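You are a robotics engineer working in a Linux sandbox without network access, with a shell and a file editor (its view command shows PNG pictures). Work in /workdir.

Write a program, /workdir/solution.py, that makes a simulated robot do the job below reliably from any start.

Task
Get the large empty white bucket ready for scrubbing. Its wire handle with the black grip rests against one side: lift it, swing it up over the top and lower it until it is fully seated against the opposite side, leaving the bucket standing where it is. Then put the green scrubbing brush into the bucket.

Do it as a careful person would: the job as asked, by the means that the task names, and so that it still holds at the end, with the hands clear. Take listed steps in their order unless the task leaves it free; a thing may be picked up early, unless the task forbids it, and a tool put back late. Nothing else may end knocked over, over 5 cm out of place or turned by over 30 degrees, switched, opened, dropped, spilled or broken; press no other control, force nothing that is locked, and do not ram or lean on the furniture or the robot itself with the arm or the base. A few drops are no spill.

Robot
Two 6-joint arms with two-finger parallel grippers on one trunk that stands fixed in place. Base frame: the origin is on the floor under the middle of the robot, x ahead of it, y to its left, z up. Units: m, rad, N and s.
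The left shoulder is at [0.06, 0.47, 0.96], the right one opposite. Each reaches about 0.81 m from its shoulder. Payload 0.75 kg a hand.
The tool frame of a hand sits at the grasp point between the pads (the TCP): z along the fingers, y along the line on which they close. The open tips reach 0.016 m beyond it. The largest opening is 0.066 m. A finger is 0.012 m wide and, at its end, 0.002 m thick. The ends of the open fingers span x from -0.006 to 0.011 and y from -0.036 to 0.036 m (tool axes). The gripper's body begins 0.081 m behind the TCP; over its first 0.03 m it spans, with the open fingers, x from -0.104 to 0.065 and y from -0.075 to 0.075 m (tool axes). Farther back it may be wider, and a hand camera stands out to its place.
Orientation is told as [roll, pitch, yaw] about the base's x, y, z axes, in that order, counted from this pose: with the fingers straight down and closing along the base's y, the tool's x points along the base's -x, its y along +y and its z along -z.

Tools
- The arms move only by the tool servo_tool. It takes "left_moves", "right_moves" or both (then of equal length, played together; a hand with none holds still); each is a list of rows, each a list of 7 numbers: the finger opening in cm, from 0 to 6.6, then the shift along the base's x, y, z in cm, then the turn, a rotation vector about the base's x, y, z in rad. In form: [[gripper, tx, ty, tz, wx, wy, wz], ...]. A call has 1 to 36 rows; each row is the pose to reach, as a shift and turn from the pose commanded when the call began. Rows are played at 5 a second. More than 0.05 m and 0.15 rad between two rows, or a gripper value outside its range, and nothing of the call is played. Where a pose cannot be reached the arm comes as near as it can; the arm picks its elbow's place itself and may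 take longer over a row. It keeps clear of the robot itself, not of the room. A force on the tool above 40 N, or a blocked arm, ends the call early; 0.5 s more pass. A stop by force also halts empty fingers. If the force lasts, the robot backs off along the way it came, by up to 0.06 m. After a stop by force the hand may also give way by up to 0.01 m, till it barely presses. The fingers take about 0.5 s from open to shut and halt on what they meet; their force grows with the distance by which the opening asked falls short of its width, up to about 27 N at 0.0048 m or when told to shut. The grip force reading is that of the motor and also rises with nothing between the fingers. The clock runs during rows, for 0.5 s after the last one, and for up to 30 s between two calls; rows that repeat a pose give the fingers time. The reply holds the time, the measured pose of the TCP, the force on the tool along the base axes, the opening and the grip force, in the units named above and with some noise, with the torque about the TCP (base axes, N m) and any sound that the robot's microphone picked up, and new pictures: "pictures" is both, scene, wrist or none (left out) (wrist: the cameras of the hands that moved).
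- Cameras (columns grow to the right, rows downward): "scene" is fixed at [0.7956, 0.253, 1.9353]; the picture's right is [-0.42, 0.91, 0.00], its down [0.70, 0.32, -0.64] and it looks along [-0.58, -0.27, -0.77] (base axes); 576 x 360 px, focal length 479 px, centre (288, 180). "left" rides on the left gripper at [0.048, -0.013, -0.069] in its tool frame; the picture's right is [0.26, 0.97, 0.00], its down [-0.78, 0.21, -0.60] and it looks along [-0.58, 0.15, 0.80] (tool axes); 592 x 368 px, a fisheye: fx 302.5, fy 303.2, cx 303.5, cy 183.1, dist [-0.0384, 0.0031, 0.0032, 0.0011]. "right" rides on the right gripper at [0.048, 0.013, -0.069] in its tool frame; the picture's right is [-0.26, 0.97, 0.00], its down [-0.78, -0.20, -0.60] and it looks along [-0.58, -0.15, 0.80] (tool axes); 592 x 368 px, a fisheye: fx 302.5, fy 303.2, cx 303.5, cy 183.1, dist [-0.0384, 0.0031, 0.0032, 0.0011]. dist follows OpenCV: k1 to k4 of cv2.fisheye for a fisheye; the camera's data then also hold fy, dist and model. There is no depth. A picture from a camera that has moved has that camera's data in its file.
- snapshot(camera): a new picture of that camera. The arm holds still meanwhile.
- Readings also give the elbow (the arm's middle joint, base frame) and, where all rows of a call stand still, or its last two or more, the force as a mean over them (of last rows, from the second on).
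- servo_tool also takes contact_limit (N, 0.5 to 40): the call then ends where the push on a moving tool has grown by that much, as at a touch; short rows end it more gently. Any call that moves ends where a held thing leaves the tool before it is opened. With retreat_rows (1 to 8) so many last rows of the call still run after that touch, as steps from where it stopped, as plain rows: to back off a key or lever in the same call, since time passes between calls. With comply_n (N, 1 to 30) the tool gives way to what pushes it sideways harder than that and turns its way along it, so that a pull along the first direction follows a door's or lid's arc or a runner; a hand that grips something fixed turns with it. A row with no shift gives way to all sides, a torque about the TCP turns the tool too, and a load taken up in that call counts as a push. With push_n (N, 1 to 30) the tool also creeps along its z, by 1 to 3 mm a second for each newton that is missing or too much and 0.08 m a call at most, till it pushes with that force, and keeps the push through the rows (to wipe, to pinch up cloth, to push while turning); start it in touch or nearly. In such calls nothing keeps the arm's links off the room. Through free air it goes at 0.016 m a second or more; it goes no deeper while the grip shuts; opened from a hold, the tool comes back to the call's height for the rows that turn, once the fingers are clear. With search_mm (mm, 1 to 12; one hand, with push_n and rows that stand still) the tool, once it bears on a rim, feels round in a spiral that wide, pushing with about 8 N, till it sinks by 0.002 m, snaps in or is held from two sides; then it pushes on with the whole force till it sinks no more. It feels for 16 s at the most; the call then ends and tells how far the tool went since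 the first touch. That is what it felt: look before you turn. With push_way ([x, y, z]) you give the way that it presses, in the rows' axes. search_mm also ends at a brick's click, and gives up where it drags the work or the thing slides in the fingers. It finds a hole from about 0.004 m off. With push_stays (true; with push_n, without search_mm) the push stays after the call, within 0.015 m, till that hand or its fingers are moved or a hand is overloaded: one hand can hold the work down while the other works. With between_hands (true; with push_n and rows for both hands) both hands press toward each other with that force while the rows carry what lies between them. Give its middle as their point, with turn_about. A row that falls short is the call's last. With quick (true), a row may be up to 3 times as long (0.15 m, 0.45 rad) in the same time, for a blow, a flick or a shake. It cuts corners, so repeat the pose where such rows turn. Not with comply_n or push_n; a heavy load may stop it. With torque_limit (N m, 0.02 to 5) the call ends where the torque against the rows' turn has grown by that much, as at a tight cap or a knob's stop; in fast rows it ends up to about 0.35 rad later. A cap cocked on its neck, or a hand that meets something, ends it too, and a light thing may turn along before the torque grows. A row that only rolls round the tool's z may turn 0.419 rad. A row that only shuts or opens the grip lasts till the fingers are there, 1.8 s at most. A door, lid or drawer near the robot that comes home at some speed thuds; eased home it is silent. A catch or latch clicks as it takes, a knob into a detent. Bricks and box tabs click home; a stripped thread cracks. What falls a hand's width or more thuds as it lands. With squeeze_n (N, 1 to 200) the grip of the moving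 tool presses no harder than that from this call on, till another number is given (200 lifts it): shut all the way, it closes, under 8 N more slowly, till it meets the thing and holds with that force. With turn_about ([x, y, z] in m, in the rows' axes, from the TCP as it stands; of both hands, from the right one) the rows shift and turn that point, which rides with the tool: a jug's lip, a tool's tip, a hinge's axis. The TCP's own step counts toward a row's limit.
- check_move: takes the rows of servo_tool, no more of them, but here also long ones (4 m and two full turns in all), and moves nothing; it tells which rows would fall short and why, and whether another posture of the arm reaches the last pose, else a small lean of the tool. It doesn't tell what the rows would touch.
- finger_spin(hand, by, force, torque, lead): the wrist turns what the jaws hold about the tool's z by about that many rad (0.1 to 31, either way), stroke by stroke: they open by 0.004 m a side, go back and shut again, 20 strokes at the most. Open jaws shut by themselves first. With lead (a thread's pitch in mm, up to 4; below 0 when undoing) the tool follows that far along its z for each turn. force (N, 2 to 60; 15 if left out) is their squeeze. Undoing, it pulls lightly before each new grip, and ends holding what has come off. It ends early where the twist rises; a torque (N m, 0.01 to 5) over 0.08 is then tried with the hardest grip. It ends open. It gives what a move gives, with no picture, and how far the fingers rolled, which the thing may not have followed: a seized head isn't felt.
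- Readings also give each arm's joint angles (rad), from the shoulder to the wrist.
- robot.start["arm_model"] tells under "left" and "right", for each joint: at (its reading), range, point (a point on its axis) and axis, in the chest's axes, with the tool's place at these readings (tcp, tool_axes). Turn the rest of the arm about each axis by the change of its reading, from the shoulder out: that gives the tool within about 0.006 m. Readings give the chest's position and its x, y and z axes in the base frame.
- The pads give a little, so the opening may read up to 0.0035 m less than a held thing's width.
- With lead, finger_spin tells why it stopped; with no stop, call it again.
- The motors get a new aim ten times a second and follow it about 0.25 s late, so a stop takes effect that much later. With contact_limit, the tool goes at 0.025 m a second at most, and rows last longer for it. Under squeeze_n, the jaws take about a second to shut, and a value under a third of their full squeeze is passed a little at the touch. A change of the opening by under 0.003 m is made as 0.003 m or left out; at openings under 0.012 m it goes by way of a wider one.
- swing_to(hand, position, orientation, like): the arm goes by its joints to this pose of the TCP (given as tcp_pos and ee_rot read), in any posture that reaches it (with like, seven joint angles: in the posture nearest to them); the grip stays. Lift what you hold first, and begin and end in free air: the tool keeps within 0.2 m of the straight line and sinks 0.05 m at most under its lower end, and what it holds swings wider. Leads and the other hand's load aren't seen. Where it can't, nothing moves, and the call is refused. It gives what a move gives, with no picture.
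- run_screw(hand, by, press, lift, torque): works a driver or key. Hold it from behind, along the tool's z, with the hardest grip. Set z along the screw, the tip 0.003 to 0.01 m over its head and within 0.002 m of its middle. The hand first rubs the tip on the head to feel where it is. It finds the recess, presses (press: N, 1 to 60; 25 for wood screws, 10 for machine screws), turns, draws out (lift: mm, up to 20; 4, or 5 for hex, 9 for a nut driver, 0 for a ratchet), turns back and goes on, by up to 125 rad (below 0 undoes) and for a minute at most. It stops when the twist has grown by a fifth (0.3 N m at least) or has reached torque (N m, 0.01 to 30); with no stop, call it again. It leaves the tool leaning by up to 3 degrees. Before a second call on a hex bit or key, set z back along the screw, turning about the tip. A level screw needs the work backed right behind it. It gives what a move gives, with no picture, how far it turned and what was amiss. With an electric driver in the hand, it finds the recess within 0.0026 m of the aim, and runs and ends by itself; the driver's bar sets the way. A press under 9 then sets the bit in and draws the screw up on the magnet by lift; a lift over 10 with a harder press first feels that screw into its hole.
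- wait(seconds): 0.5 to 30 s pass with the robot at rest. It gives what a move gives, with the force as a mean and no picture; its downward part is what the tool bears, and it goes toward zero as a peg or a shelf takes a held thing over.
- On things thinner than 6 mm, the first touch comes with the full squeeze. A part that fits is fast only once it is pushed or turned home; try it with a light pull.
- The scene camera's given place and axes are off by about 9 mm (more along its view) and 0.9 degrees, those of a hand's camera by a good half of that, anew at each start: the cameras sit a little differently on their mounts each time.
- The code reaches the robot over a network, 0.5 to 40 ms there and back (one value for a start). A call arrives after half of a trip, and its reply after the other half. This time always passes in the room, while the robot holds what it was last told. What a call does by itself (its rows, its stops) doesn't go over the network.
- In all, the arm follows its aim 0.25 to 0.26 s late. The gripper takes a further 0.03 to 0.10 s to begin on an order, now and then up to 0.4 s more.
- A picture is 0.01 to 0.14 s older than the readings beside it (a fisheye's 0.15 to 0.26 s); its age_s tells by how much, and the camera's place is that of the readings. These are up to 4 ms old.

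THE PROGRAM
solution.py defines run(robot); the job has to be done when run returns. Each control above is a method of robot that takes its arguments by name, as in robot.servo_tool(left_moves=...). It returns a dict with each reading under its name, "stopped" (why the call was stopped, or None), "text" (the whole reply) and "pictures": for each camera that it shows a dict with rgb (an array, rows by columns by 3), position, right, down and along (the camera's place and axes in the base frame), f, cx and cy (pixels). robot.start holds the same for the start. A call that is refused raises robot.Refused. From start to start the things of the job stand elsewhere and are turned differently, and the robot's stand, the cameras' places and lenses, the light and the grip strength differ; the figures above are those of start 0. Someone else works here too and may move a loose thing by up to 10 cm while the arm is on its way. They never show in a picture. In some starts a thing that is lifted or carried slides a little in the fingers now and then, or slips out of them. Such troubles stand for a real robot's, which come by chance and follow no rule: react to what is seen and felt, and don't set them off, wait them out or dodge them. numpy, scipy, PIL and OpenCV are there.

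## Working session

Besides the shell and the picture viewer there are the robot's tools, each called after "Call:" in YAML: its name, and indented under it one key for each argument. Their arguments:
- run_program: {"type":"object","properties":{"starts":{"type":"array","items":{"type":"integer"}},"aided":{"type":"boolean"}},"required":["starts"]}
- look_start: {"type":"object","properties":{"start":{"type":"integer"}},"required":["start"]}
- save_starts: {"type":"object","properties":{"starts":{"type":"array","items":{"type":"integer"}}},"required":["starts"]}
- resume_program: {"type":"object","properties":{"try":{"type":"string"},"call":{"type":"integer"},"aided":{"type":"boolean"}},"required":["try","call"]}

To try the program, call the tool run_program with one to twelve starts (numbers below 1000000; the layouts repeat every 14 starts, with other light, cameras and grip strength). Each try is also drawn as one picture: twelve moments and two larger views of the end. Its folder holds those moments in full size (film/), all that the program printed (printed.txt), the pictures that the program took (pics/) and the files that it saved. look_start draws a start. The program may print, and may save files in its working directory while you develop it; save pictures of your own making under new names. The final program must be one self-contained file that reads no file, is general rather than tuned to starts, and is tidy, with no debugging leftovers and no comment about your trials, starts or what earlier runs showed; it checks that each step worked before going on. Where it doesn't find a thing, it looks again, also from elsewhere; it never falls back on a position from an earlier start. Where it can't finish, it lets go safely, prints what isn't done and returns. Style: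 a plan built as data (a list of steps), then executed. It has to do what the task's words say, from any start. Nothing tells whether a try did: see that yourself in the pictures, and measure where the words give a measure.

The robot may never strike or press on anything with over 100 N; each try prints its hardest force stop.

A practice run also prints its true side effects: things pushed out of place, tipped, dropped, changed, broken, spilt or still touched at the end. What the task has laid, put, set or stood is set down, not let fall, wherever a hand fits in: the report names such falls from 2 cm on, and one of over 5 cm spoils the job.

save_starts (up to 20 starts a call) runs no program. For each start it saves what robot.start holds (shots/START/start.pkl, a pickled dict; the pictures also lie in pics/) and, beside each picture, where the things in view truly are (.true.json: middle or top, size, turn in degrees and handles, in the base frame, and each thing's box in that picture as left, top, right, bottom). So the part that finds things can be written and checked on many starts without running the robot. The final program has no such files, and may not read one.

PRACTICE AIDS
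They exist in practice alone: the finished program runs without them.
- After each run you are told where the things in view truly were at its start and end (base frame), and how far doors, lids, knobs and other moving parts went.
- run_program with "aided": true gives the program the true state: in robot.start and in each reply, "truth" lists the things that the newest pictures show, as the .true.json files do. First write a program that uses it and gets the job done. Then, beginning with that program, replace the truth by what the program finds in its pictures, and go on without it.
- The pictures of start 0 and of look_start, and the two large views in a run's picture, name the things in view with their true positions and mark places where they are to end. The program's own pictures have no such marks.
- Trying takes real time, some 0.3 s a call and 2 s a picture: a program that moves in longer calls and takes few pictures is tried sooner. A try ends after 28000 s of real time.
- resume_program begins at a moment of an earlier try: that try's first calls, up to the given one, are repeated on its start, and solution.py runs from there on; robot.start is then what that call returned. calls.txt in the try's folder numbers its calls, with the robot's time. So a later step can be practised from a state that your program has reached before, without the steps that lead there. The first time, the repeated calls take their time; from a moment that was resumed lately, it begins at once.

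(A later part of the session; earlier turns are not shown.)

```bash
cd /workdir; cat src/a_kin.py src/b_motion.py
```

```text
import copy
import itertools
from collections import Counter
from dataclasses import dataclass
from typing import Callable

import cv2
import numpy as np
from scipy.ndimage import minimum_filter, uniform_filter1d
from scipy.spatial.transform import Rotation

# ----------------------------------------------------------------------------
# Geometry helpers
# ----------------------------------------------------------------------------
X, Y, Z = np.eye(3)


def unit(v):
    v = np.asarray(v, float)
    return v / (np.linalg.norm(v, axis=-1, keepdims=True) + 1e-12)


def norm(v):
    return np.linalg.norm(v, axis=-1)


def wrap(angle):
    return (angle + np.pi) % (2 * np.pi) - np.pi


def turn(axis, angle):
    """Rotation matrices about base axis 0, 1 or 2, for any array of angles."""
    angle = np.asarray(angle, float)
    i, j = (axis + 1) % 3, (axis + 2) % 3
    m = np.zeros(angle.shape + (3, 3))
    m[..., axis, axis] = 1
    m[..., i, i] = m[..., j, j] = np.cos(angle)
    m[..., j, i] = np.sin(angle)
    m[..., i, j] = -m[..., j, i]
    return m


def from_rotvec(w):
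    return cv2.Rodrigues(np.array(w, float))[0]


def to_rotvec(m):
    return Rotation.from_matrix(m).as_rotvec()


def frame(z, y):
    """Axes with the given z, and y as near to the given one as can be."""
    z = unit(z)
    y = unit(y - z * np.sum(z * y, -1, keepdims=True))
    y, z = np.broadcast_arrays(y, z)
    return np.stack([np.cross(y, z), y, z], -1)


def apply(axes, v):
    return np.einsum('...ij,...j->...i', axes, v)


# ----------------------------------------------------------------------------
# The arms: kinematics and shape
# ----------------------------------------------------------------------------
SHOULDER = {'left': np.array([0.06, 0.47, 0.96]), 'right': np.array([0.06, -0.47, 0.96])}
READING_SIGN = {'left': np.array([-1, 1, 1, -1, 1, -1]), 'right': np.ones(6)}
OTHER = {'left': 'right', 'right': 'left'}
UPPER_ARM, FOREARM, HAND, ELBOW_BEND = 0.30585, 0.3, 0.2, 0.19595
JOINT_LOW = np.array([-3.054, -1.815, 0.035, -3.054, -1.8326, -3.054])
JOINT_HIGH = np.array([3.054, 1.2217, 3.1067, 3.054, 2.199, 3.054])
FINGERS_DOWN = np.diag([-1.0, 1.0, -1.0])
FINGERTIP = np.array([0.0039, 0.0, 0.016])
OPEN = 0.066


def forward(hand, q):
    """TCP, tool axes, elbow and wrist for joint angles (..., 6)."""
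    q = np.moveaxis(np.asarray(q, float), -1, 0)
    base = turn(2, q[0])
    elbow = SHOULDER[hand] + (base @ turn(1, q[1] + ELBOW_BEND))[..., 2] * UPPER_ARM
    axes = base @ turn(1, q[1] + q[2])
    wrist = elbow + axes[..., 2] * FOREARM
    axes = axes @ turn(2, q[3]) @ turn(1, q[4]) @ turn(2, q[5])
    return wrist + axes[..., 2] * HAND, axes, elbow, wrist


def inverse(hand, tcp, axes, flip):
    """Joint angles for tool poses (flip: sign of the wrist's bend), and how far they are from any limit."""
    w = tcp - axes[..., 2] * HAND - SHOULDER[hand]
    d = np.clip(norm(w), 0.05, UPPER_ARM + FOREARM - 1e-5)
    q0 = np.arctan2(w[..., 1], w[..., 0])
    q1 = (np.arctan2(norm(w[..., :2]), w[..., 2]) - ELBOW_BEND
          - np.arccos((UPPER_ARM ** 2 + d ** 2 - FOREARM ** 2) / (2 * UPPER_ARM * d)))
    bend = np.pi - np.arccos((UPPER_ARM ** 2 + FOREARM ** 2 - d ** 2) / (2 * UPPER_ARM * FOREARM))
    m = np.swapaxes(turn(2, q0) @ turn(1, q1 + bend + ELBOW_BEND), -1, -2) @ axes
    q = np.stack([q0, q1, bend + ELBOW_BEND,
                  np.arctan2(flip * m[..., 1, 2], flip * m[..., 0, 2]),
                  flip * np.arccos(np.clip(m[..., 2, 2], -1, 1)),
                  np.arctan2(flip * m[..., 2, 1], -flip * m[..., 2, 0])], -1)
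    room = np.minimum(q - JOINT_LOW, JOINT_HIGH - q).min(-1)
    return q, np.minimum.reduce([room, bend - 0.2, abs(q[..., 4]) - 0.15, 3 * (norm(w[..., :2]) - 0.07)])


def hand_spheres(hand, gap):
    """Spheres (x, y, z, radius) in tool axes that cover the hand."""
    side = np.sign(SHOULDER[hand][1])
    body = [[0.002, y, -0.088, 0.024] for y in (-0.058, -0.03, 0, 0.03, 0.058)]
    body += [[0.054, -0.013 * side, -0.077, 0.016], [0.04, -0.013 * side, -0.1, 0.018],
             [-0.078, 0, -0.112, 0.03], [-0.04, 0, -0.112, 0.02],
             [0, 0, -0.12, 0.032], [0, 0, -0.16, 0.03], [0, 0, -0.2, 0.034]]
    for s in (-1, 1):
        body += [[0, s * (gap / 2 + 0.016), -0.05, 0.024], [0.002, s * (gap / 2 + 0.009), -0.015, 0.013],
                 [0.004, s * (gap / 2 + 0.003), 0.009, 0.007]]
    return np.array(body)


def arm_spheres(hand, q, tool):
    """Centres (..., n, 3) and radii (n) of the spheres that cover the arm and the given tool spheres."""
    tcp, axes, elbow, wrist = forward(hand, q)
    along = np.linspace(0, 1, 9)[:-1, None]
    fore = elbow[..., None, :] + (wrist - elbow)[..., None, :] * along
    upper = SHOULDER[hand] + (elbow - SHOULDER[hand])[..., None, :] * along[5::2]
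    held = tcp[..., None, :] + tool[:, :3] @ np.swapaxes(axes, -1, -2)
    return np.concatenate([upper, fore, held], -2), np.r_[0.05, 0.05, 0.045, 0.04, [0.031] * 6, tool[:, 3]]


# ----------------------------------------------------------------------------
# Obstacles and paths
# ----------------------------------------------------------------------------
TABLE = 0.86
BUCKET_HEIGHT, RIM_RADIUS, FOOT_RADIUS, WALL_SLOPE = 0.265, 0.140, 0.1043, 0.1174


def outside(*gaps):
    """Distance to a solid from the distances to each of its faces."""
    gaps = np.stack(np.broadcast_arrays(*gaps), -1)
    return norm(np.maximum(gaps, 0)) + np.minimum(gaps.max(-1), 0)


def room_distance(p):
    """Distance to the bench, the things along its back, and the robot's pole and pedestals."""
    x, y, z = np.moveaxis(p, -1, 0)
    return np.minimum.reduce([
        z - TABLE,
        outside(0.62 - x, 0.02 - y, z - 1.0),
        outside(0.52 - x, 0.5 - y, z - 1.08),
        np.hypot(x + 0.1, y) - 0.05,
        outside(np.hypot(x - 0.06, abs(y) - 0.47) - 0.07, z - 0.97)])


def bucket_distance(p, centre, hollow=False):
    """Distance to the bucket: to its wall alone, or to a solid that also holds its lowered handle."""
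    r, z = norm(p[..., :2] - centre), p[..., 2] - TABLE
    wall = FOOT_RADIUS + np.clip(z, 0, BUCKET_HEIGHT) * (RIM_RADIUS - FOOT_RADIUS) / BUCKET_HEIGHT
    if hollow:
        return outside(abs(r - wall + 0.003) - 0.003, z - BUCKET_HEIGHT)
    return outside(r - wall - 0.015, z - BUCKET_HEIGHT)


def sphere_distance(p, centres, radii):
    return (norm(p[..., None, :] - centres) - radii).min(-1)


def joint_line(a, b, step):
    n = max(1, int(np.ceil(abs(b - a).max() / step)))
    return a + (b - a) * np.linspace(0, 1, n + 1)[:, None]


def plan_path(start, goal, clearance, margin=0.03):
    """Corner points of a joint path that keeps the margin, as far as its two ends allow; None if there is none."""
    rng = np.random.default_rng(0)
    ends = np.array([start, goal])
    at_ends = clearance(ends)

    def free(a, b):
        line = joint_line(a, b, 0.04)
        needed = np.minimum((at_ends - 0.004 + 0.06 * norm(line[:, None] - ends)).min(1), margin)
        flips = line[1:][line[1:, 4] * line[:-1, 4] <= 0]
        bent = forward('left', line)[3] - SHOULDER['left']
        return ((clearance(line) >= needed).all() and (norm(bent[:, :2]) > 0.05).all()
                and (len(flips) == 0 or clearance(flips).min() > 2 * margin))

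    if free(start, goal):
        return [start, goal]
    best, shortest = None, np.inf
    for spread in np.repeat([0.25, 0.4, 0.6, 0.9], 150):
        corners = [start, goal] if rng.random() < 0.6 else [start + (goal - start) * rng.random()]
        corners = [q + rng.normal(size=6) * spread * [0.7, 0.7, 0.7, 1, 1, 1] - [0, spread * 0.5, 0, 0, 0, 0]
                   for q in corners]
        path = [start] + [np.clip(q, JOINT_LOW + [0.1, 0.1, 0.5, 0.1, 0.1, 0.1], JOINT_HIGH - 0.1)
                          for q in corners] + [goal]
        length = sum(norm(b - a) for a, b in zip(path, path[1:]))
        if length < shortest and min(abs(q[4]) for q in path[1:-1]) > 0.3 and all(map(free, path, path[1:])):
            best, shortest = path, length
        if best is not None and rng.random() < 0.01:
            break
    return best


# ----------------------------------------------------------------------------
# Driving an arm
# ----------------------------------------------------------------------------
class Trouble(Exception):
    """A step did not go as it should."""


class Arm:
    """Drives one arm by its joints, making up for the errors of their readings and for the way they trail."""

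    def __init__(self, robot, hand):
        self.robot, self.hand = robot, hand
        self.reading = robot.start
        self.error = np.zeros(6)
        self.learnt_lag = np.zeros((2, 6))
        self.home = self.aim = self.read_q
        self.gap = OPEN
        self.load = np.zeros((0, 4))

    @property
    def read_q(self):
        return np.array(self.reading[self.hand + '_joint angles'])[[0, 1, 3, 4, 5, 6]] * READING_SIGN[self.hand]

    @property
    def q(self):
        return self.read_q + self.error

    @property
    def pose(self):
        return forward(self.hand, self.q)[:2]

    @property
    def opening(self):
        return self.reading[self.hand + '_finger_gap']

    @property
    def has_brush(self):
        return self.gap == 0 and 0.011 < self.opening < 0.034

    def spheres(self, q=None):
        tool = np.vstack([hand_spheres(self.hand, self.opening), self.load])
        return arm_spheres(self.hand, self.q if q is None else q, tool)

    def lag(self, q):
        """How far each joint rests from its command after turning up (row 0) or down (row 1)."""
        tcp, _, elbow, wrist = forward(self.hand, q)
        lever = ((tcp + elbow + wrist) / 3 - SHOULDER[self.hand]) @ [np.cos(q[0]), np.sin(q[0]), 0]
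        return self.learnt_lag + np.array([[-0.002, -0.0075 + 0.035 * lever, -0.001, -0.003, -0.002, -0.002],
                                           [0.004, 0.0105 + 0.09 * lever, 0.012, 0.002, 0.007, 0.004]])

    def _play(self, aims, gaps, **options):
        """Plays joint aims as rows of servo_tool; False if the arm was stopped."""
        while len(aims):
            tcp, axes = forward(self.hand, np.vstack([self.aim, aims[:36]]))[:2]
            turns = to_rotvec(axes[1:] @ axes[0].T)
            n = int(np.argmax(np.r_[norm(turns) > 2.5, True]))
            rows = np.c_[np.clip(gaps[:n] * 100, 0, 6.6), (tcp[1:n + 1] - tcp[0]) * 100, turns[:n]]
            self.reading = self.robot.servo_tool(**{self.hand + '_moves': rows.tolist()}, **options)
            self.aim, self.gap, aims, gaps = aims[n - 1], gaps[n - 1], aims[n:], gaps[n:]
            if self.reading['stopped'] or 'out of reach' in self.reading['text']:
                self.aim = self.read_q
                return False
        return True

    def follow(self, path, step=0.01, gaps=None, **options):
        """Follows postures (and finger openings) by about a step (m) each row; False if it was stopped."""
        gaps = np.full(len(path), self.gap) if gaps is None else gaps
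        corners = np.vstack([np.r_[self.read_q, self.gap], np.c_[path - self.error, gaps]])
        fine = np.vstack([corners[:1]] + [joint_line(a, b, 0.003)[1:] for a, b in zip(corners, corners[1:])])
        tcp, axes = forward(self.hand, fine[:, :6])[:2]
        turns = norm(to_rotvec(axes[1:] @ np.swapaxes(axes[:-1], 1, 2)))
        way = np.cumsum(np.maximum(norm(np.diff(tcp, axis=0)) / step, turns / min(6 * step, 0.1)))
        rows = fine[np.r_[1 + np.searchsorted(way, np.linspace(0, way[-1], int(way[-1]) + 2)[1:-1]), -1]]
        aims, at, aim, moved = [], self.read_q, np.r_[self.aim, self.gap], np.zeros(6)
        for row in rows:
            q, lag = row[:6], self.lag(row[:6])
            due = abs(q - at) > 0.0015
            moved = np.where(due, np.where((q - at) * moved > 0, moved, 0) + q - at, moved)
            new = np.r_[np.where(due, q - np.where(q > at, lag[0], lag[1]), aim[:6]), row[6]]
            tcp, axes = forward(self.hand, [aim[:6], new[:6]])[:2]
            parts = int(max(norm(tcp[1] - tcp[0]) / 0.04, norm(to_rotvec(axes[1] @ axes[0].T)) / 0.13)) + 1
            aims.extend(np.linspace(aim, new, parts + 1)[1:])
            at, aim = np.where(due, q, at), new
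        aims = np.array(aims)
        if not self._play(aims[:, :6], aims[:, 6], **options):
            return False
        left_over = np.clip(self.read_q - rows[-1, :6], -0.008, 0.008)
        self.learnt_lag += 0.3 * left_over * np.array([moved > 0.003, moved < -0.003])
        return True

    def swing(self, q):
        """One short hop with swing_to, which also fixes the commanded pose; False if it was stopped."""
        q = q - self.error
        tcp, axes = forward(self.hand, q)[:2]
        self.reading = self.robot.swing_to(
            hand=self.hand, position=tcp.tolist(),
            orientation=Rotation.from_matrix(axes @ FINGERS_DOWN).as_euler('xyz').tolist(),
            like=np.insert(q * READING_SIGN[self.hand], 2, 0).tolist())
        self.aim = self.read_q if self.reading['stopped'] else q
        return not self.reading['stopped']

    def travel(self, goal, clearance, step=0.03):
        """Goes to a posture through free air; where the wrist is nearly straight, it swings."""
        corners = plan_path(self.q, goal, clearance)
        if corners is None:
            raise Trouble(f'the {self.hand} arm finds no free way')
        path = np.vstack([joint_line(a, b, 0.02)[1:] for a, b in zip(corners, corners[1:])])
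        straight = abs(path[:, 4] - self.error[4]) < 0.1
        for part in np.split(np.arange(len(path)), np.flatnonzero(np.diff(straight)) + 1):
            if straight[part[0]]:
                done = self.swing(path[min(part[-1] + 1, len(path) - 1)])
            else:
                done = self.follow(path[part], step)
            if not done or abs(self.q - path[part[-1]]).max() > 0.2:
                raise Trouble(f'the {self.hand} arm was stopped on its way')

    def trace(self, tcp, axes, step=0.01, gaps=None, **options):
        """Follows tool poses that lie close together, with the wrist bent as it is now."""
        path, room = inverse(self.hand, tcp, axes, np.sign(self.q[4]))
        if room.min() < -0.05 or abs(np.diff(np.vstack([self.q, path]), axis=0)).max() > 0.6:
            raise Trouble(f'a pose is beyond the {self.hand} arm')
        if not self.follow(path, step, gaps, **options):
            raise Trouble(f'the {self.hand} arm was stopped')

    def move(self, tcp, axes, step=0.01, within=None):
        """Goes straight to a tool pose; with a tolerance, it corrects what is left a few times."""
        for _ in range(3):
            here, now = self.pose
            part = np.linspace(0, 1, 11)[1:, None]
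            between = Rotation.from_rotvec(part * to_rotvec(axes @ now.T)).as_matrix() @ now
            self.trace(here + (tcp - here) * part, between, step)
            if within is None or norm(self.pose[0] - tcp) < within:
                break

    def grip(self, gap, **options):
        self._play(np.array([self.aim] * 3), np.full(3, gap), **options)
```

```bash
cd /workdir; cat src/c_vision.py src/d_bucket.py
```

```text
# ----------------------------------------------------------------------------
# Cameras and the fitting of outlines
# ----------------------------------------------------------------------------
class Lens:
    """Maps between camera axes and pixels, for a pinhole or a fisheye."""

    def __init__(self, picture):
        self.focal = np.array([picture['f'], picture.get('fy', picture['f'])])
        self.centre = np.array([picture['cx'], picture['cy']])
        self.dist = picture['dist'] if picture.get('model') == 'fisheye' else None

    def _warp(self, angle):
        return angle * np.polyval([*self.dist[::-1], 1], angle * angle)

    def pixels(self, p):
        if self.dist is None:
            return p[..., :2] / np.maximum(p[..., 2:], 1e-6) * self.focal + self.centre
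        r = norm(p[..., :2]) + 1e-12
        return p[..., :2] * (self._warp(np.arctan2(r, p[..., 2])) / r)[..., None] * self.focal + self.centre

    def rays(self, pixels):
        m = (pixels - self.centre) / self.focal
        r = norm(m)[..., None]
        angle = np.arctan(r) if self.dist is None else r.copy()
        for _ in range(0 if self.dist is None else 8):
            angle -= self._warp(angle) - r
        return np.concatenate([unit(m) * np.sin(angle), np.cos(angle)], -1)


def sample(image, pixels):
    flat = pixels.reshape(-1, 2).astype(np.float32)
    grid = np.vstack([flat, np.zeros((-len(flat) % 1024, 2), np.float32)]).reshape(-1, 1024, 2)
    values = cv2.remap(image, grid, None, cv2.INTER_LINEAR, borderMode=cv2.BORDER_REPLICATE)
    return values.reshape(-1, *image.shape[2:])[:len(flat)].reshape(pixels.shape[:-1] + image.shape[2:])


def even_tones(rgb):
    """Smoothed picture in which an edge in the shade counts about as much as one in the light."""
    return cv2.GaussianBlur(np.sqrt(rgb.astype(np.float32) + 8) / 5, (0, 0), 0.7)


def edges_across(image, pixels, normals, reach, polarity):
    """Offsets and strengths of the best edges along each normal (polarity 1: brighter ahead, 0: either way)."""
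    s = np.arange(-reach - 1, reach + 1.01, 0.5)
    line = pixels[:, None] + s[:, None] * normals[:, None]
    sideways = (normals[:, ::-1] * [-1, 1])[:, None]
    values = sum(sample(image, line + k * sideways) for k in (-2, -0.7, 0.7, 2)) / 4
    step = values[:, 2:] - values[:, :-2]
    step = np.where(polarity[:, None] * step.mean(-1) < 0, 0, np.sqrt((step * step).mean(-1)))
    a, b, c = step[:, :-2], step[:, 1:-1], step[:, 2:]
    peaks = np.where((b >= a) & (b > c), b, 0)
    offsets = s[2:-2] + 0.5 * np.clip(0.5 * (a - c) / np.minimum(a - 2 * b + c, -1e-9), -1, 1)
    best = np.argsort(-peaks, 1)[:, :7]
    peaks = np.take_along_axis(peaks, best, 1)
    return np.take_along_axis(offsets, best, 1), np.clip((peaks - 0.006) / (peaks + 0.025), 0, 1)


@dataclass
class Fit:
    x: np.ndarray
    information: np.ndarray
    quality: float = 0.0
    support: float = -np.inf


def align(image, blind, outline, project, mean, information, reaches, start=None):
    """Finds the parameters that lay an outline on a picture's edges, given a Gaussian prior.

    outline(x) gives points, the steps between them, polarities and weights; project(x, points) gives pixels.
    """
    rng = np.random.default_rng(0)
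    x, size = np.array(mean if start is None else start), len(mean)
    for reach in reaches:
        points, tangents, polarity, weight = outline(x)
        pixels = project(x, points)
        seen = (sample(blind, pixels) < 0.5) & (weight > 0)
        if seen.sum() < 12:
            return Fit(mean, information)
        points, tangents, polarity, weight, pixels = (v[seen] for v in (points, tangents, polarity, weight, pixels))
        along = (project(x, points + tangents * 0.01) - pixels) * 100
        normals, weight = unit(along)[:, ::-1] * [1, -1], weight * np.minimum(norm(along) / 4, 1.5)
        offsets, strength = edges_across(image, pixels, normals, reach, polarity)
        strength *= sample(blind, pixels[:, None] + offsets[..., None] * normals[:, None]) < 0.5
        slope = np.stack([((project(x + e * 1e-5, points) - pixels) * normals).sum(1) * 1e5 for e in np.eye(size)], 1)
        pull = information @ (mean - x)

        def judge(steps, sigma):
            match = strength * np.exp(-0.5 * (((steps @ slope.T)[..., None] - offsets) / sigma) ** 2)
            away = x + steps - mean
            return match.max(-1) @ weight - 0.5 * ((away @ information) * away).sum(1), match

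        sigma, steps = max(0.8, reach / 14), np.zeros((1, size))
        if reach > 3:
            chance = weight * strength.max(1) + 1e-9
            i = rng.choice(len(points), (25 * reach, 6), p=chance / chance.sum())
            chosen = offsets[i, (strength[i] ** 2 * rng.random(strength[i].shape)).argmax(-1)]
            a = slope[i] / 2
            guesses = np.linalg.solve(np.swapaxes(a, 1, 2) @ a + information,
                                      ((a * chosen[..., None] / 2).sum(1) + pull)[..., None])[..., 0]
            steps = np.vstack([steps, guesses[np.argsort(-judge(guesses, 2 * sigma)[0])[:24]]])
        for s in sigma * np.array([2.5, 2, 1.5, 1.2, 1, 1, 1]):
            match = judge(steps, s)[1]
            w = match.max(-1) * weight / s ** 2
            hessian = (slope.T * w[:, None]) @ slope + information
            target = offsets[np.arange(len(points)), match.argmax(-1)]
            steps = np.linalg.solve(hessian, ((w * target) @ slope + pull)[..., None])[..., 0]
        score, match = judge(steps, sigma)
        best = score.argmax()
        x = x + steps[best]
    return Fit(x, hessian[best], match[best].max(-1) @ weight / weight.sum(), score[best] - 0.3 * weight.sum())


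# ----------------------------------------------------------------------------
# The hand cameras, placed by the fingertips that they see
# ----------------------------------------------------------------------------
def finger_edges(side, gap):
    """Front and rear corner of a fingertip, and the directions of the edges that run back from them."""
    return (np.array([0.0088, side * (gap / 2 + 0.0022), 0.016]), np.array([-0.001, side * gap / 2, 0.016]),
            np.array([0.207, side * 0.418, -1]), np.array([-0.36, side * 0.1, -1]))


def finger_outline(gap):
    points, tangents = [], []
    for side in (-1, 1):
        front, rear, front_way, rear_way = finger_edges(side, gap)
        points += [front + np.linspace(0.002, 0.022, 12)[:, None] * front_way,
                   rear + np.linspace(0.002, 0.008, 8)[:, None] * X,
                   rear + np.linspace(0.003, 0.035, 12)[:, None] * rear_way]
        tangents += [np.tile(side * front_way, (12, 1)), np.tile(side * X, (8, 1)), np.tile(-side * rear_way, (12, 1))]
    return np.vstack(points), 0.0013 * np.vstack(tangents), np.ones(64), np.ones(64)


def nominal_mount(hand):
    side = np.sign(SHOULDER[hand][1])
    axes = frame([-0.577, 0.153 * side, 0.802], np.cross([-0.577, 0.153 * side, 0.802], [0.256 * side, 0.967, 0]))
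    return np.array([0.048, -0.013 * side, -0.069]), axes


def shifted(pose, change):
    return pose[0] + change[:3], from_rotvec(change[3:]) @ pose[1]


def find_mount(hand, picture, gap):
    """Position and axes of a hand's camera in the tool frame."""
    lens, mount = Lens(picture), nominal_mount(hand)
    information = np.diag([0, 0, 0, 1, 1, 1]) / 0.005 ** 2
    information[:3, :3] = mount[1] @ np.diag(np.array([0.0032, 0.0032, 0.008]) ** -2) @ mount[1].T

    def project(x, points):
        position, axes = shifted(mount, x)
        return lens.pixels((points - position) @ axes)

    fit = align(even_tones(picture['rgb']), np.zeros(picture['rgb'].shape[:2], np.float32),
                lambda x: finger_outline(gap), project, np.zeros(6), information, (36, 16, 6, 3))
    return shifted(mount, fit.x), fit.quality


def blind_spots(lens, shape, mount=None, gap=None):
    """1 at the picture's border and, for a hand's camera, where the fingers are in the way."""
    blind = np.zeros(shape, np.uint8)
    if mount is not None:
        back = np.linspace(0, 0.075, 10)[:, None]
        for side in (-1, 1):
            front, rear, front_way, rear_way = finger_edges(side, gap)
            edge = np.vstack([front + back[::-1] * front_way, rear + back * rear_way])
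            edge = lens.pixels((edge - mount[0]) @ mount[1])
            far = shape[1] / 2 + side * 600
            corners = np.vstack([edge, [[edge[-1, 0], 600], [far, 600], [far, edge[0, 1]]]])
            cv2.fillPoly(blind, [corners.round().astype(np.int32)], 1)
        blind[norm(np.indices(shape)[::-1].transpose(1, 2, 0) - lens.centre) > 300] = 1
        blind = cv2.dilate(blind, np.ones((9, 9), np.uint8))
    blind[:2] = blind[-2:] = blind[:, :2] = blind[:, -2:] = 1
    return blind.astype(np.float32)


# ----------------------------------------------------------------------------
# The bucket, in its own frame: origin under its middle, x toward the side
# where the grip rests at first (the spout is opposite), y along the hinge
# ----------------------------------------------------------------------------
HINGE_HEIGHT, WIRE_RADIUS, WIRE_THICKNESS = 0.245, 0.1466, 0.0018
GRIP_RADIUS, GRIP_HALF_LENGTH, GRIP_THICKNESS, GRIP_END = 0.146, 0.042, 0.0103, 0.0086
BEAD_RADIUS, BEAD_HEIGHT, BEAD_SIZE = 0.1375, 0.2618, np.array([0.0027, 0.0027, 0.0035])
LIP_RADIUS, LIP_HEIGHT = 0.139, 0.2534
SPOUT_DEPTH, SPOUT_WIDTH = 0.0102, 0.4425
RESTING, SEATED = -0.052, np.pi + 0.052


def handle_axes(angle):
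    """Directions from the hinge to the grip, and in which the grip moves as the handle's angle grows."""
    c, s = np.cos(angle), np.sin(angle)
    return np.stack([c, 0 * c, s], -1), np.stack([-s, 0 * c, c], -1)


def in_sight(points, eye, inset):
    """Whether the line from each point to the eye misses the bucket's body, taken as a solid."""
    way = eye - points
    steps = np.minimum(np.geomspace(0.004, 0.32, 28), norm(way)[:, None])
    p = points[:, None] + unit(way)[:, None] * steps[..., None]
    z = p[..., 2]
    radius = np.where(z > LIP_HEIGHT, RIM_RADIUS, FOOT_RADIUS + WALL_SLOPE * z)
    return ~((norm(p[..., :2]) < radius - inset) & (z > 0) & (z < BUCKET_HEIGHT - inset)).any(1)


def wall_sides(eye):
    """Outward directions (..., 2, 3) at which the wall turns away from an eye, and whether it does at all."""
    spread = np.arccos(np.clip((FOOT_RADIUS + WALL_SLOPE * eye[..., 2]) / norm(eye[..., :2]), -1, 1))
    azimuth = np.arctan2(eye[..., 1], eye[..., 0])[..., None] + spread[..., None] * [-1, 1]
    return turn(2, azimuth)[..., 0], spread > 0.2


def body_outline(eye):
    """Parts of the body's outline as seen from an eye: points, steps to the next point, and weights."""
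    def spout(a):
        return SPOUT_DEPTH * np.clip(1 - abs(wrap(a - np.pi)) / SPOUT_WIDTH, 0, 1) ** 1.22

    azimuth, pitch = np.linspace(-np.pi, np.pi, 120, endpoint=False, retstep=True)
    out = turn(2, azimuth)[..., 0]
    around = np.cross(Z, out) * pitch * BEAD_RADIUS
    along = around + out * (spout(azimuth + pitch / 2) - spout(azimuth - pitch / 2))[:, None]
    bead = out * (BEAD_RADIUS + spout(azimuth))[:, None] + BEAD_HEIGHT * Z
    skin = BEAD_SIZE * unit(BEAD_SIZE * np.cross(along, eye - bead))
    lip = out * (LIP_RADIUS + spout(azimuth))[:, None] + LIP_HEIGHT * Z
    foot = out[::2] * FOOT_RADIUS + 0.002 * Z
    near = out @ eye > RIM_RADIUS
    steep = eye[2] - BEAD_HEIGHT > 2 * (out @ eye - RIM_RADIUS)
    parts = [(bead - skin, along, 1.0 * near),
             (bead + skin, along, np.where(near, 0.7 * steep, in_sight(bead + skin, eye, 0.003))),
             (lip, along, 0.7 * (near & ~steep)),
             (foot, 1.5 * around[::2], 0.7 * in_sight(foot, eye, 0.001))]
    sides, seen = wall_sides(eye)
    for side in sides:
        way = side * WALL_SLOPE + Z
        parts.append((side * FOOT_RADIUS + np.arange(0.015, 0.225, 0.01)[:, None] * way, 0.01 * way, 1.0 * seen))
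    return parts


def handle_outline(eye):
    """Parts of the outline of the handle at angle 0, about its hinge."""
    middle = X * GRIP_RADIUS
    across = unit(np.cross(eye - middle, Y))
    toward = np.cross(Y, across)
    along, arc = np.linspace(-0.9, 0.9, 14)[:, None], np.linspace(-1.2, 1.2, 8)[:, None]
    parts = []
    for side in (-1, 1):
        thickness = GRIP_THICKNESS + (GRIP_END - GRIP_THICKNESS) * along ** 2
        parts.append((middle + along * GRIP_HALF_LENGTH * Y + side * thickness * across, 0.006 * Y, 1.5))
        end = middle + side * GRIP_HALF_LENGTH * Y
        bulge = -toward * np.sign((eye - end) @ Y * side) * np.sign((eye - end) @ toward)
        parts.append((end + GRIP_END * (np.sin(arc) * across + np.cos(arc) * bulge),
                      0.003 * (np.cos(arc) * across - np.sin(arc) * bulge), 2.0))
        wire = turn(2, side * np.linspace(0.36, 1.4, 24))[..., 0] * WIRE_RADIUS
        way = np.cross(Z, unit(wire)) * 0.0066
        parts += [(wire + k * WIRE_THICKNESS * unit(np.cross(way, eye - wire)), way, 0.6) for k in (-1, 1)]
    return parts


def bucket_outline(eye, angle, handle_weight=1.0):
    """Outline for align; a fourth coordinate of 1 marks points that are given about the handle's hinge."""
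    raised = turn(1, -angle)
    parts = [(p, t, w, 0) for p, t, w in body_outline(eye)]
    parts += [(p, t, w * handle_weight * in_sight(p @ raised.T + HINGE_HEIGHT * Z, eye, 0), 1)
              for p, t, w in handle_outline((eye - HINGE_HEIGHT * Z) @ raised)]
    points = np.vstack([np.c_[p, np.full(len(p), mark)] for p, _, _, mark in parts])
    steps = np.vstack([np.c_[t + 0 * p, np.zeros(len(p))] for p, t, _, _ in parts])
    return points, steps, np.zeros(len(points)), np.concatenate([w + 0 * p[:, 0] for p, _, w, _ in parts])


def posed(points, angle):
    """Points of bucket_outline in the bucket's frame."""
    return np.where(points[:, 3:] > 0, points[:, :3] @ turn(1, angle) + HINGE_HEIGHT * Z, points[:, :3])


def bucket_candidates(view, errors, count=6):
    """Places on the bench, best first, at which a bucket's rim and sides would lie on the picture's edges."""
    grid = np.stack(np.meshgrid(np.arange(0.22, 0.72, 0.006), np.arange(-0.4, 0.4, 0.006), TABLE), -1).reshape(-1, 3)
    out = turn(2, np.linspace(0, 2 * np.pi, 40, endpoint=False))[..., 0]
    sides = np.repeat(wall_sides(view.pose(errors)[0] - grid)[0], 7, axis=1)
    ways = sides * WALL_SLOPE + Z
    points = grid[:, None] + np.hstack([out * RIM_RADIUS + BEAD_HEIGHT * Z + 0 * grid[:, None],
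                                        sides * FOOT_RADIUS + ways * np.tile(np.linspace(0.03, 0.2, 7), 2)[:, None]])
    pixels = view.pixels(errors, points)
    along = unit(view.pixels(errors, points + 1e-3 * np.hstack([np.cross(Z, out) + 0 * grid[:, None], ways])) - pixels)
    blur = max(1.5, 0.005 * view.lens.focal[0] / norm(view.pose(errors)[0] - [0.45, 0, 1.1]))
    smooth = cv2.GaussianBlur(view.tones.mean(2), (0, 0), blur)
    slope = sample(np.dstack(np.gradient(smooth)[::-1]) * (1 - view.blind[..., None]) * blur, pixels)
    across = abs(slope[..., 0] * along[..., 1] - slope[..., 1] * along[..., 0])
    score = (across / (norm(slope) + 1e-9)) ** 6 * across / (across + 0.03)
    score = score.sum(1)
    found = []
    for _ in range(count):
        found.append(grid[score.argmax(), :2])
        score[norm(grid[:, :2] - found[-1]) < 0.025] = 0
    return found


# ----------------------------------------------------------------------------
# What is known: one Gaussian over the errors of the joints and the scene
# camera, the bucket's place and turn, and the handle's angle
# ----------------------------------------------------------------------------
ERRORS = {'left': np.arange(0, 6), 'right': np.arange(6, 12), 'scene': np.arange(12, 18)}
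PLACE, HEADING, HANDLE = np.arange(18, 20), 20, 21
JOINT_ERROR = np.array([0.016, 0.02, 0.02, 0.04, 0.035, 0.035])


class View:
    """A picture, and its camera's pose as a function of that camera's errors."""

    def __init__(self, picture, arm=None, mount=None):
        self.rgb, self.lens = picture['rgb'], Lens(picture)
        self.name = arm.hand if arm else 'scene'
        self.q, self.mount = arm and arm.read_q, mount
        self.given = np.array(picture['position']), frame(picture['along'], picture['down'])
        self.tones = even_tones(self.rgb)
        self.green, self.is_green = greenness(self.rgb)
        self.blind = blind_spots(self.lens, self.rgb.shape[:2], mount, arm and arm.opening)

    def pose(self, errors):
        if self.name == 'scene':
            return shifted(self.given, errors)
        tcp, axes = forward(self.name, self.q + errors)[:2]
        return tcp + axes @ self.mount[0], axes @ self.mount[1]

    def pixels(self, errors, points):
        position, axes = self.pose(errors)
        return self.lens.pixels((points - position) @ axes)


class Belief:
    def __init__(self):
        self.mean = np.zeros(22)
        self.mean[HANDLE] = RESTING
        self.cov = np.diag(np.r_[JOINT_ERROR, JOINT_ERROR, [0.007] * 3, [0.01] * 3, 0.03, 0.03, 0.2, 0.005] ** 2)
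        self.last_q = {}
        self.quality, self.support = 0.0, -np.inf

    @property
    def centre(self):
        return self.mean[PLACE]

    def to_world(self, points, axes=np.eye(3)):
        """Carries points and axes from the bucket's frame to the base frame."""
        heading = turn(2, self.mean[HEADING])
        return points @ heading.T + np.r_[self.centre, TABLE], heading @ axes

    def loosen(self, index, sigma):
        self.cov[index, index] += np.square(sigma)

    def supposing(self, index, mean, sigma):
        """A copy in which some values are set anew."""
        new = copy.deepcopy(self)
        new.mean[index] = mean
        new.cov[index] = new.cov[:, index] = 0
        new.loosen(index, sigma)
        return new

    def note(self, view):
        """Lets the joints' errors drift with the way that the arm has come since its last picture."""
        if view.name != 'scene':
            way = norm(view.q - self.last_q.get(view.name, view.q))
            self.last_q[view.name] = view.q
            self.loosen(ERRORS[view.name], JOINT_ERROR * min(0.05 + 0.2 * way, 0.35))

    def seeing(self, view, reaches=(24, 12, 6, 3), handle_weight=1.0, start=None):
        """A copy that has taken in the bucket's outline in a picture."""
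        index = np.r_[ERRORS[view.name], PLACE, HEADING, HANDLE]

        def outline(x):
            eye = (view.pose(x[:6])[0] - [x[6], x[7], TABLE]) @ turn(2, x[8])
            return bucket_outline(eye, x[9], handle_weight)

        def project(x, points):
            return view.pixels(x[:6], posed(points, x[9]) @ turn(2, x[8]).T + [x[6], x[7], TABLE])

        before = self.cov[np.ix_(index, index)]
        prior = np.linalg.inv(before)
        fit = align(view.tones, view.blind, outline, project, self.mean[index], prior, reaches,
                    (start or self).mean[index])
        gain = self.cov[:, index] @ prior
        new = copy.deepcopy(self)
        new.mean += gain @ (fit.x - self.mean[index])
        new.cov += gain @ (np.linalg.inv(prior + (fit.information - prior) / 6) - before) @ gain.T
        new.quality, new.support = fit.quality, fit.support
        return new


def best(beliefs):
    return max(beliefs, key=lambda belief: belief.support)


def locate_bucket(belief, view):
    """Searches a picture for the bucket's body anywhere on the bench."""
    return best(belief.supposing(PLACE, place, 0.02).seeing(view, (12, 6, 3), handle_weight=0)
                for place in bucket_candidates(view, belief.mean[ERRORS[view.name]]))


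def orient_bucket(belief, view, centred):
    """Tries the handle all round a body that has been found; gives the best belief and its lead over the rest."""
    tries = [centred.supposing(HEADING, heading, 0.15).seeing(view, (10, 4))
             for heading in np.arange(0, 2 * np.pi, 0.2)]
    heading = best(tries).mean[HEADING]
    rival = best(t for t in tries if abs(wrap(t.mean[HEADING] - heading)) > 0.25)
    fresh = belief.supposing(PLACE, centred.centre, 0.02).supposing(HEADING, heading, 0.05)
    return fresh.seeing(view, (6, 3), start=best(tries)), best(tries).support - rival.support


def recover_handle(body, view):
    """Tries the handle at all the angles at which it can stay, on a bucket whose turn is about known."""
    tries = [body.supposing(HEADING, body.mean[HEADING] + swerve, 0.15).supposing(HANDLE, angle, loose).seeing(view, (10, 4))
             for angle, loose in ((RESTING, 0.01), (SEATED, 0.01), (1.4, 0.12), (1.75, 0.12))
             for swerve in np.arange(-2, 3) * 0.2]
    found = best(tries)
    rival = best(t for t in tries if abs(t.mean[HANDLE] - found.mean[HANDLE]) > 0.8)
    return found, found.support - rival.support
```

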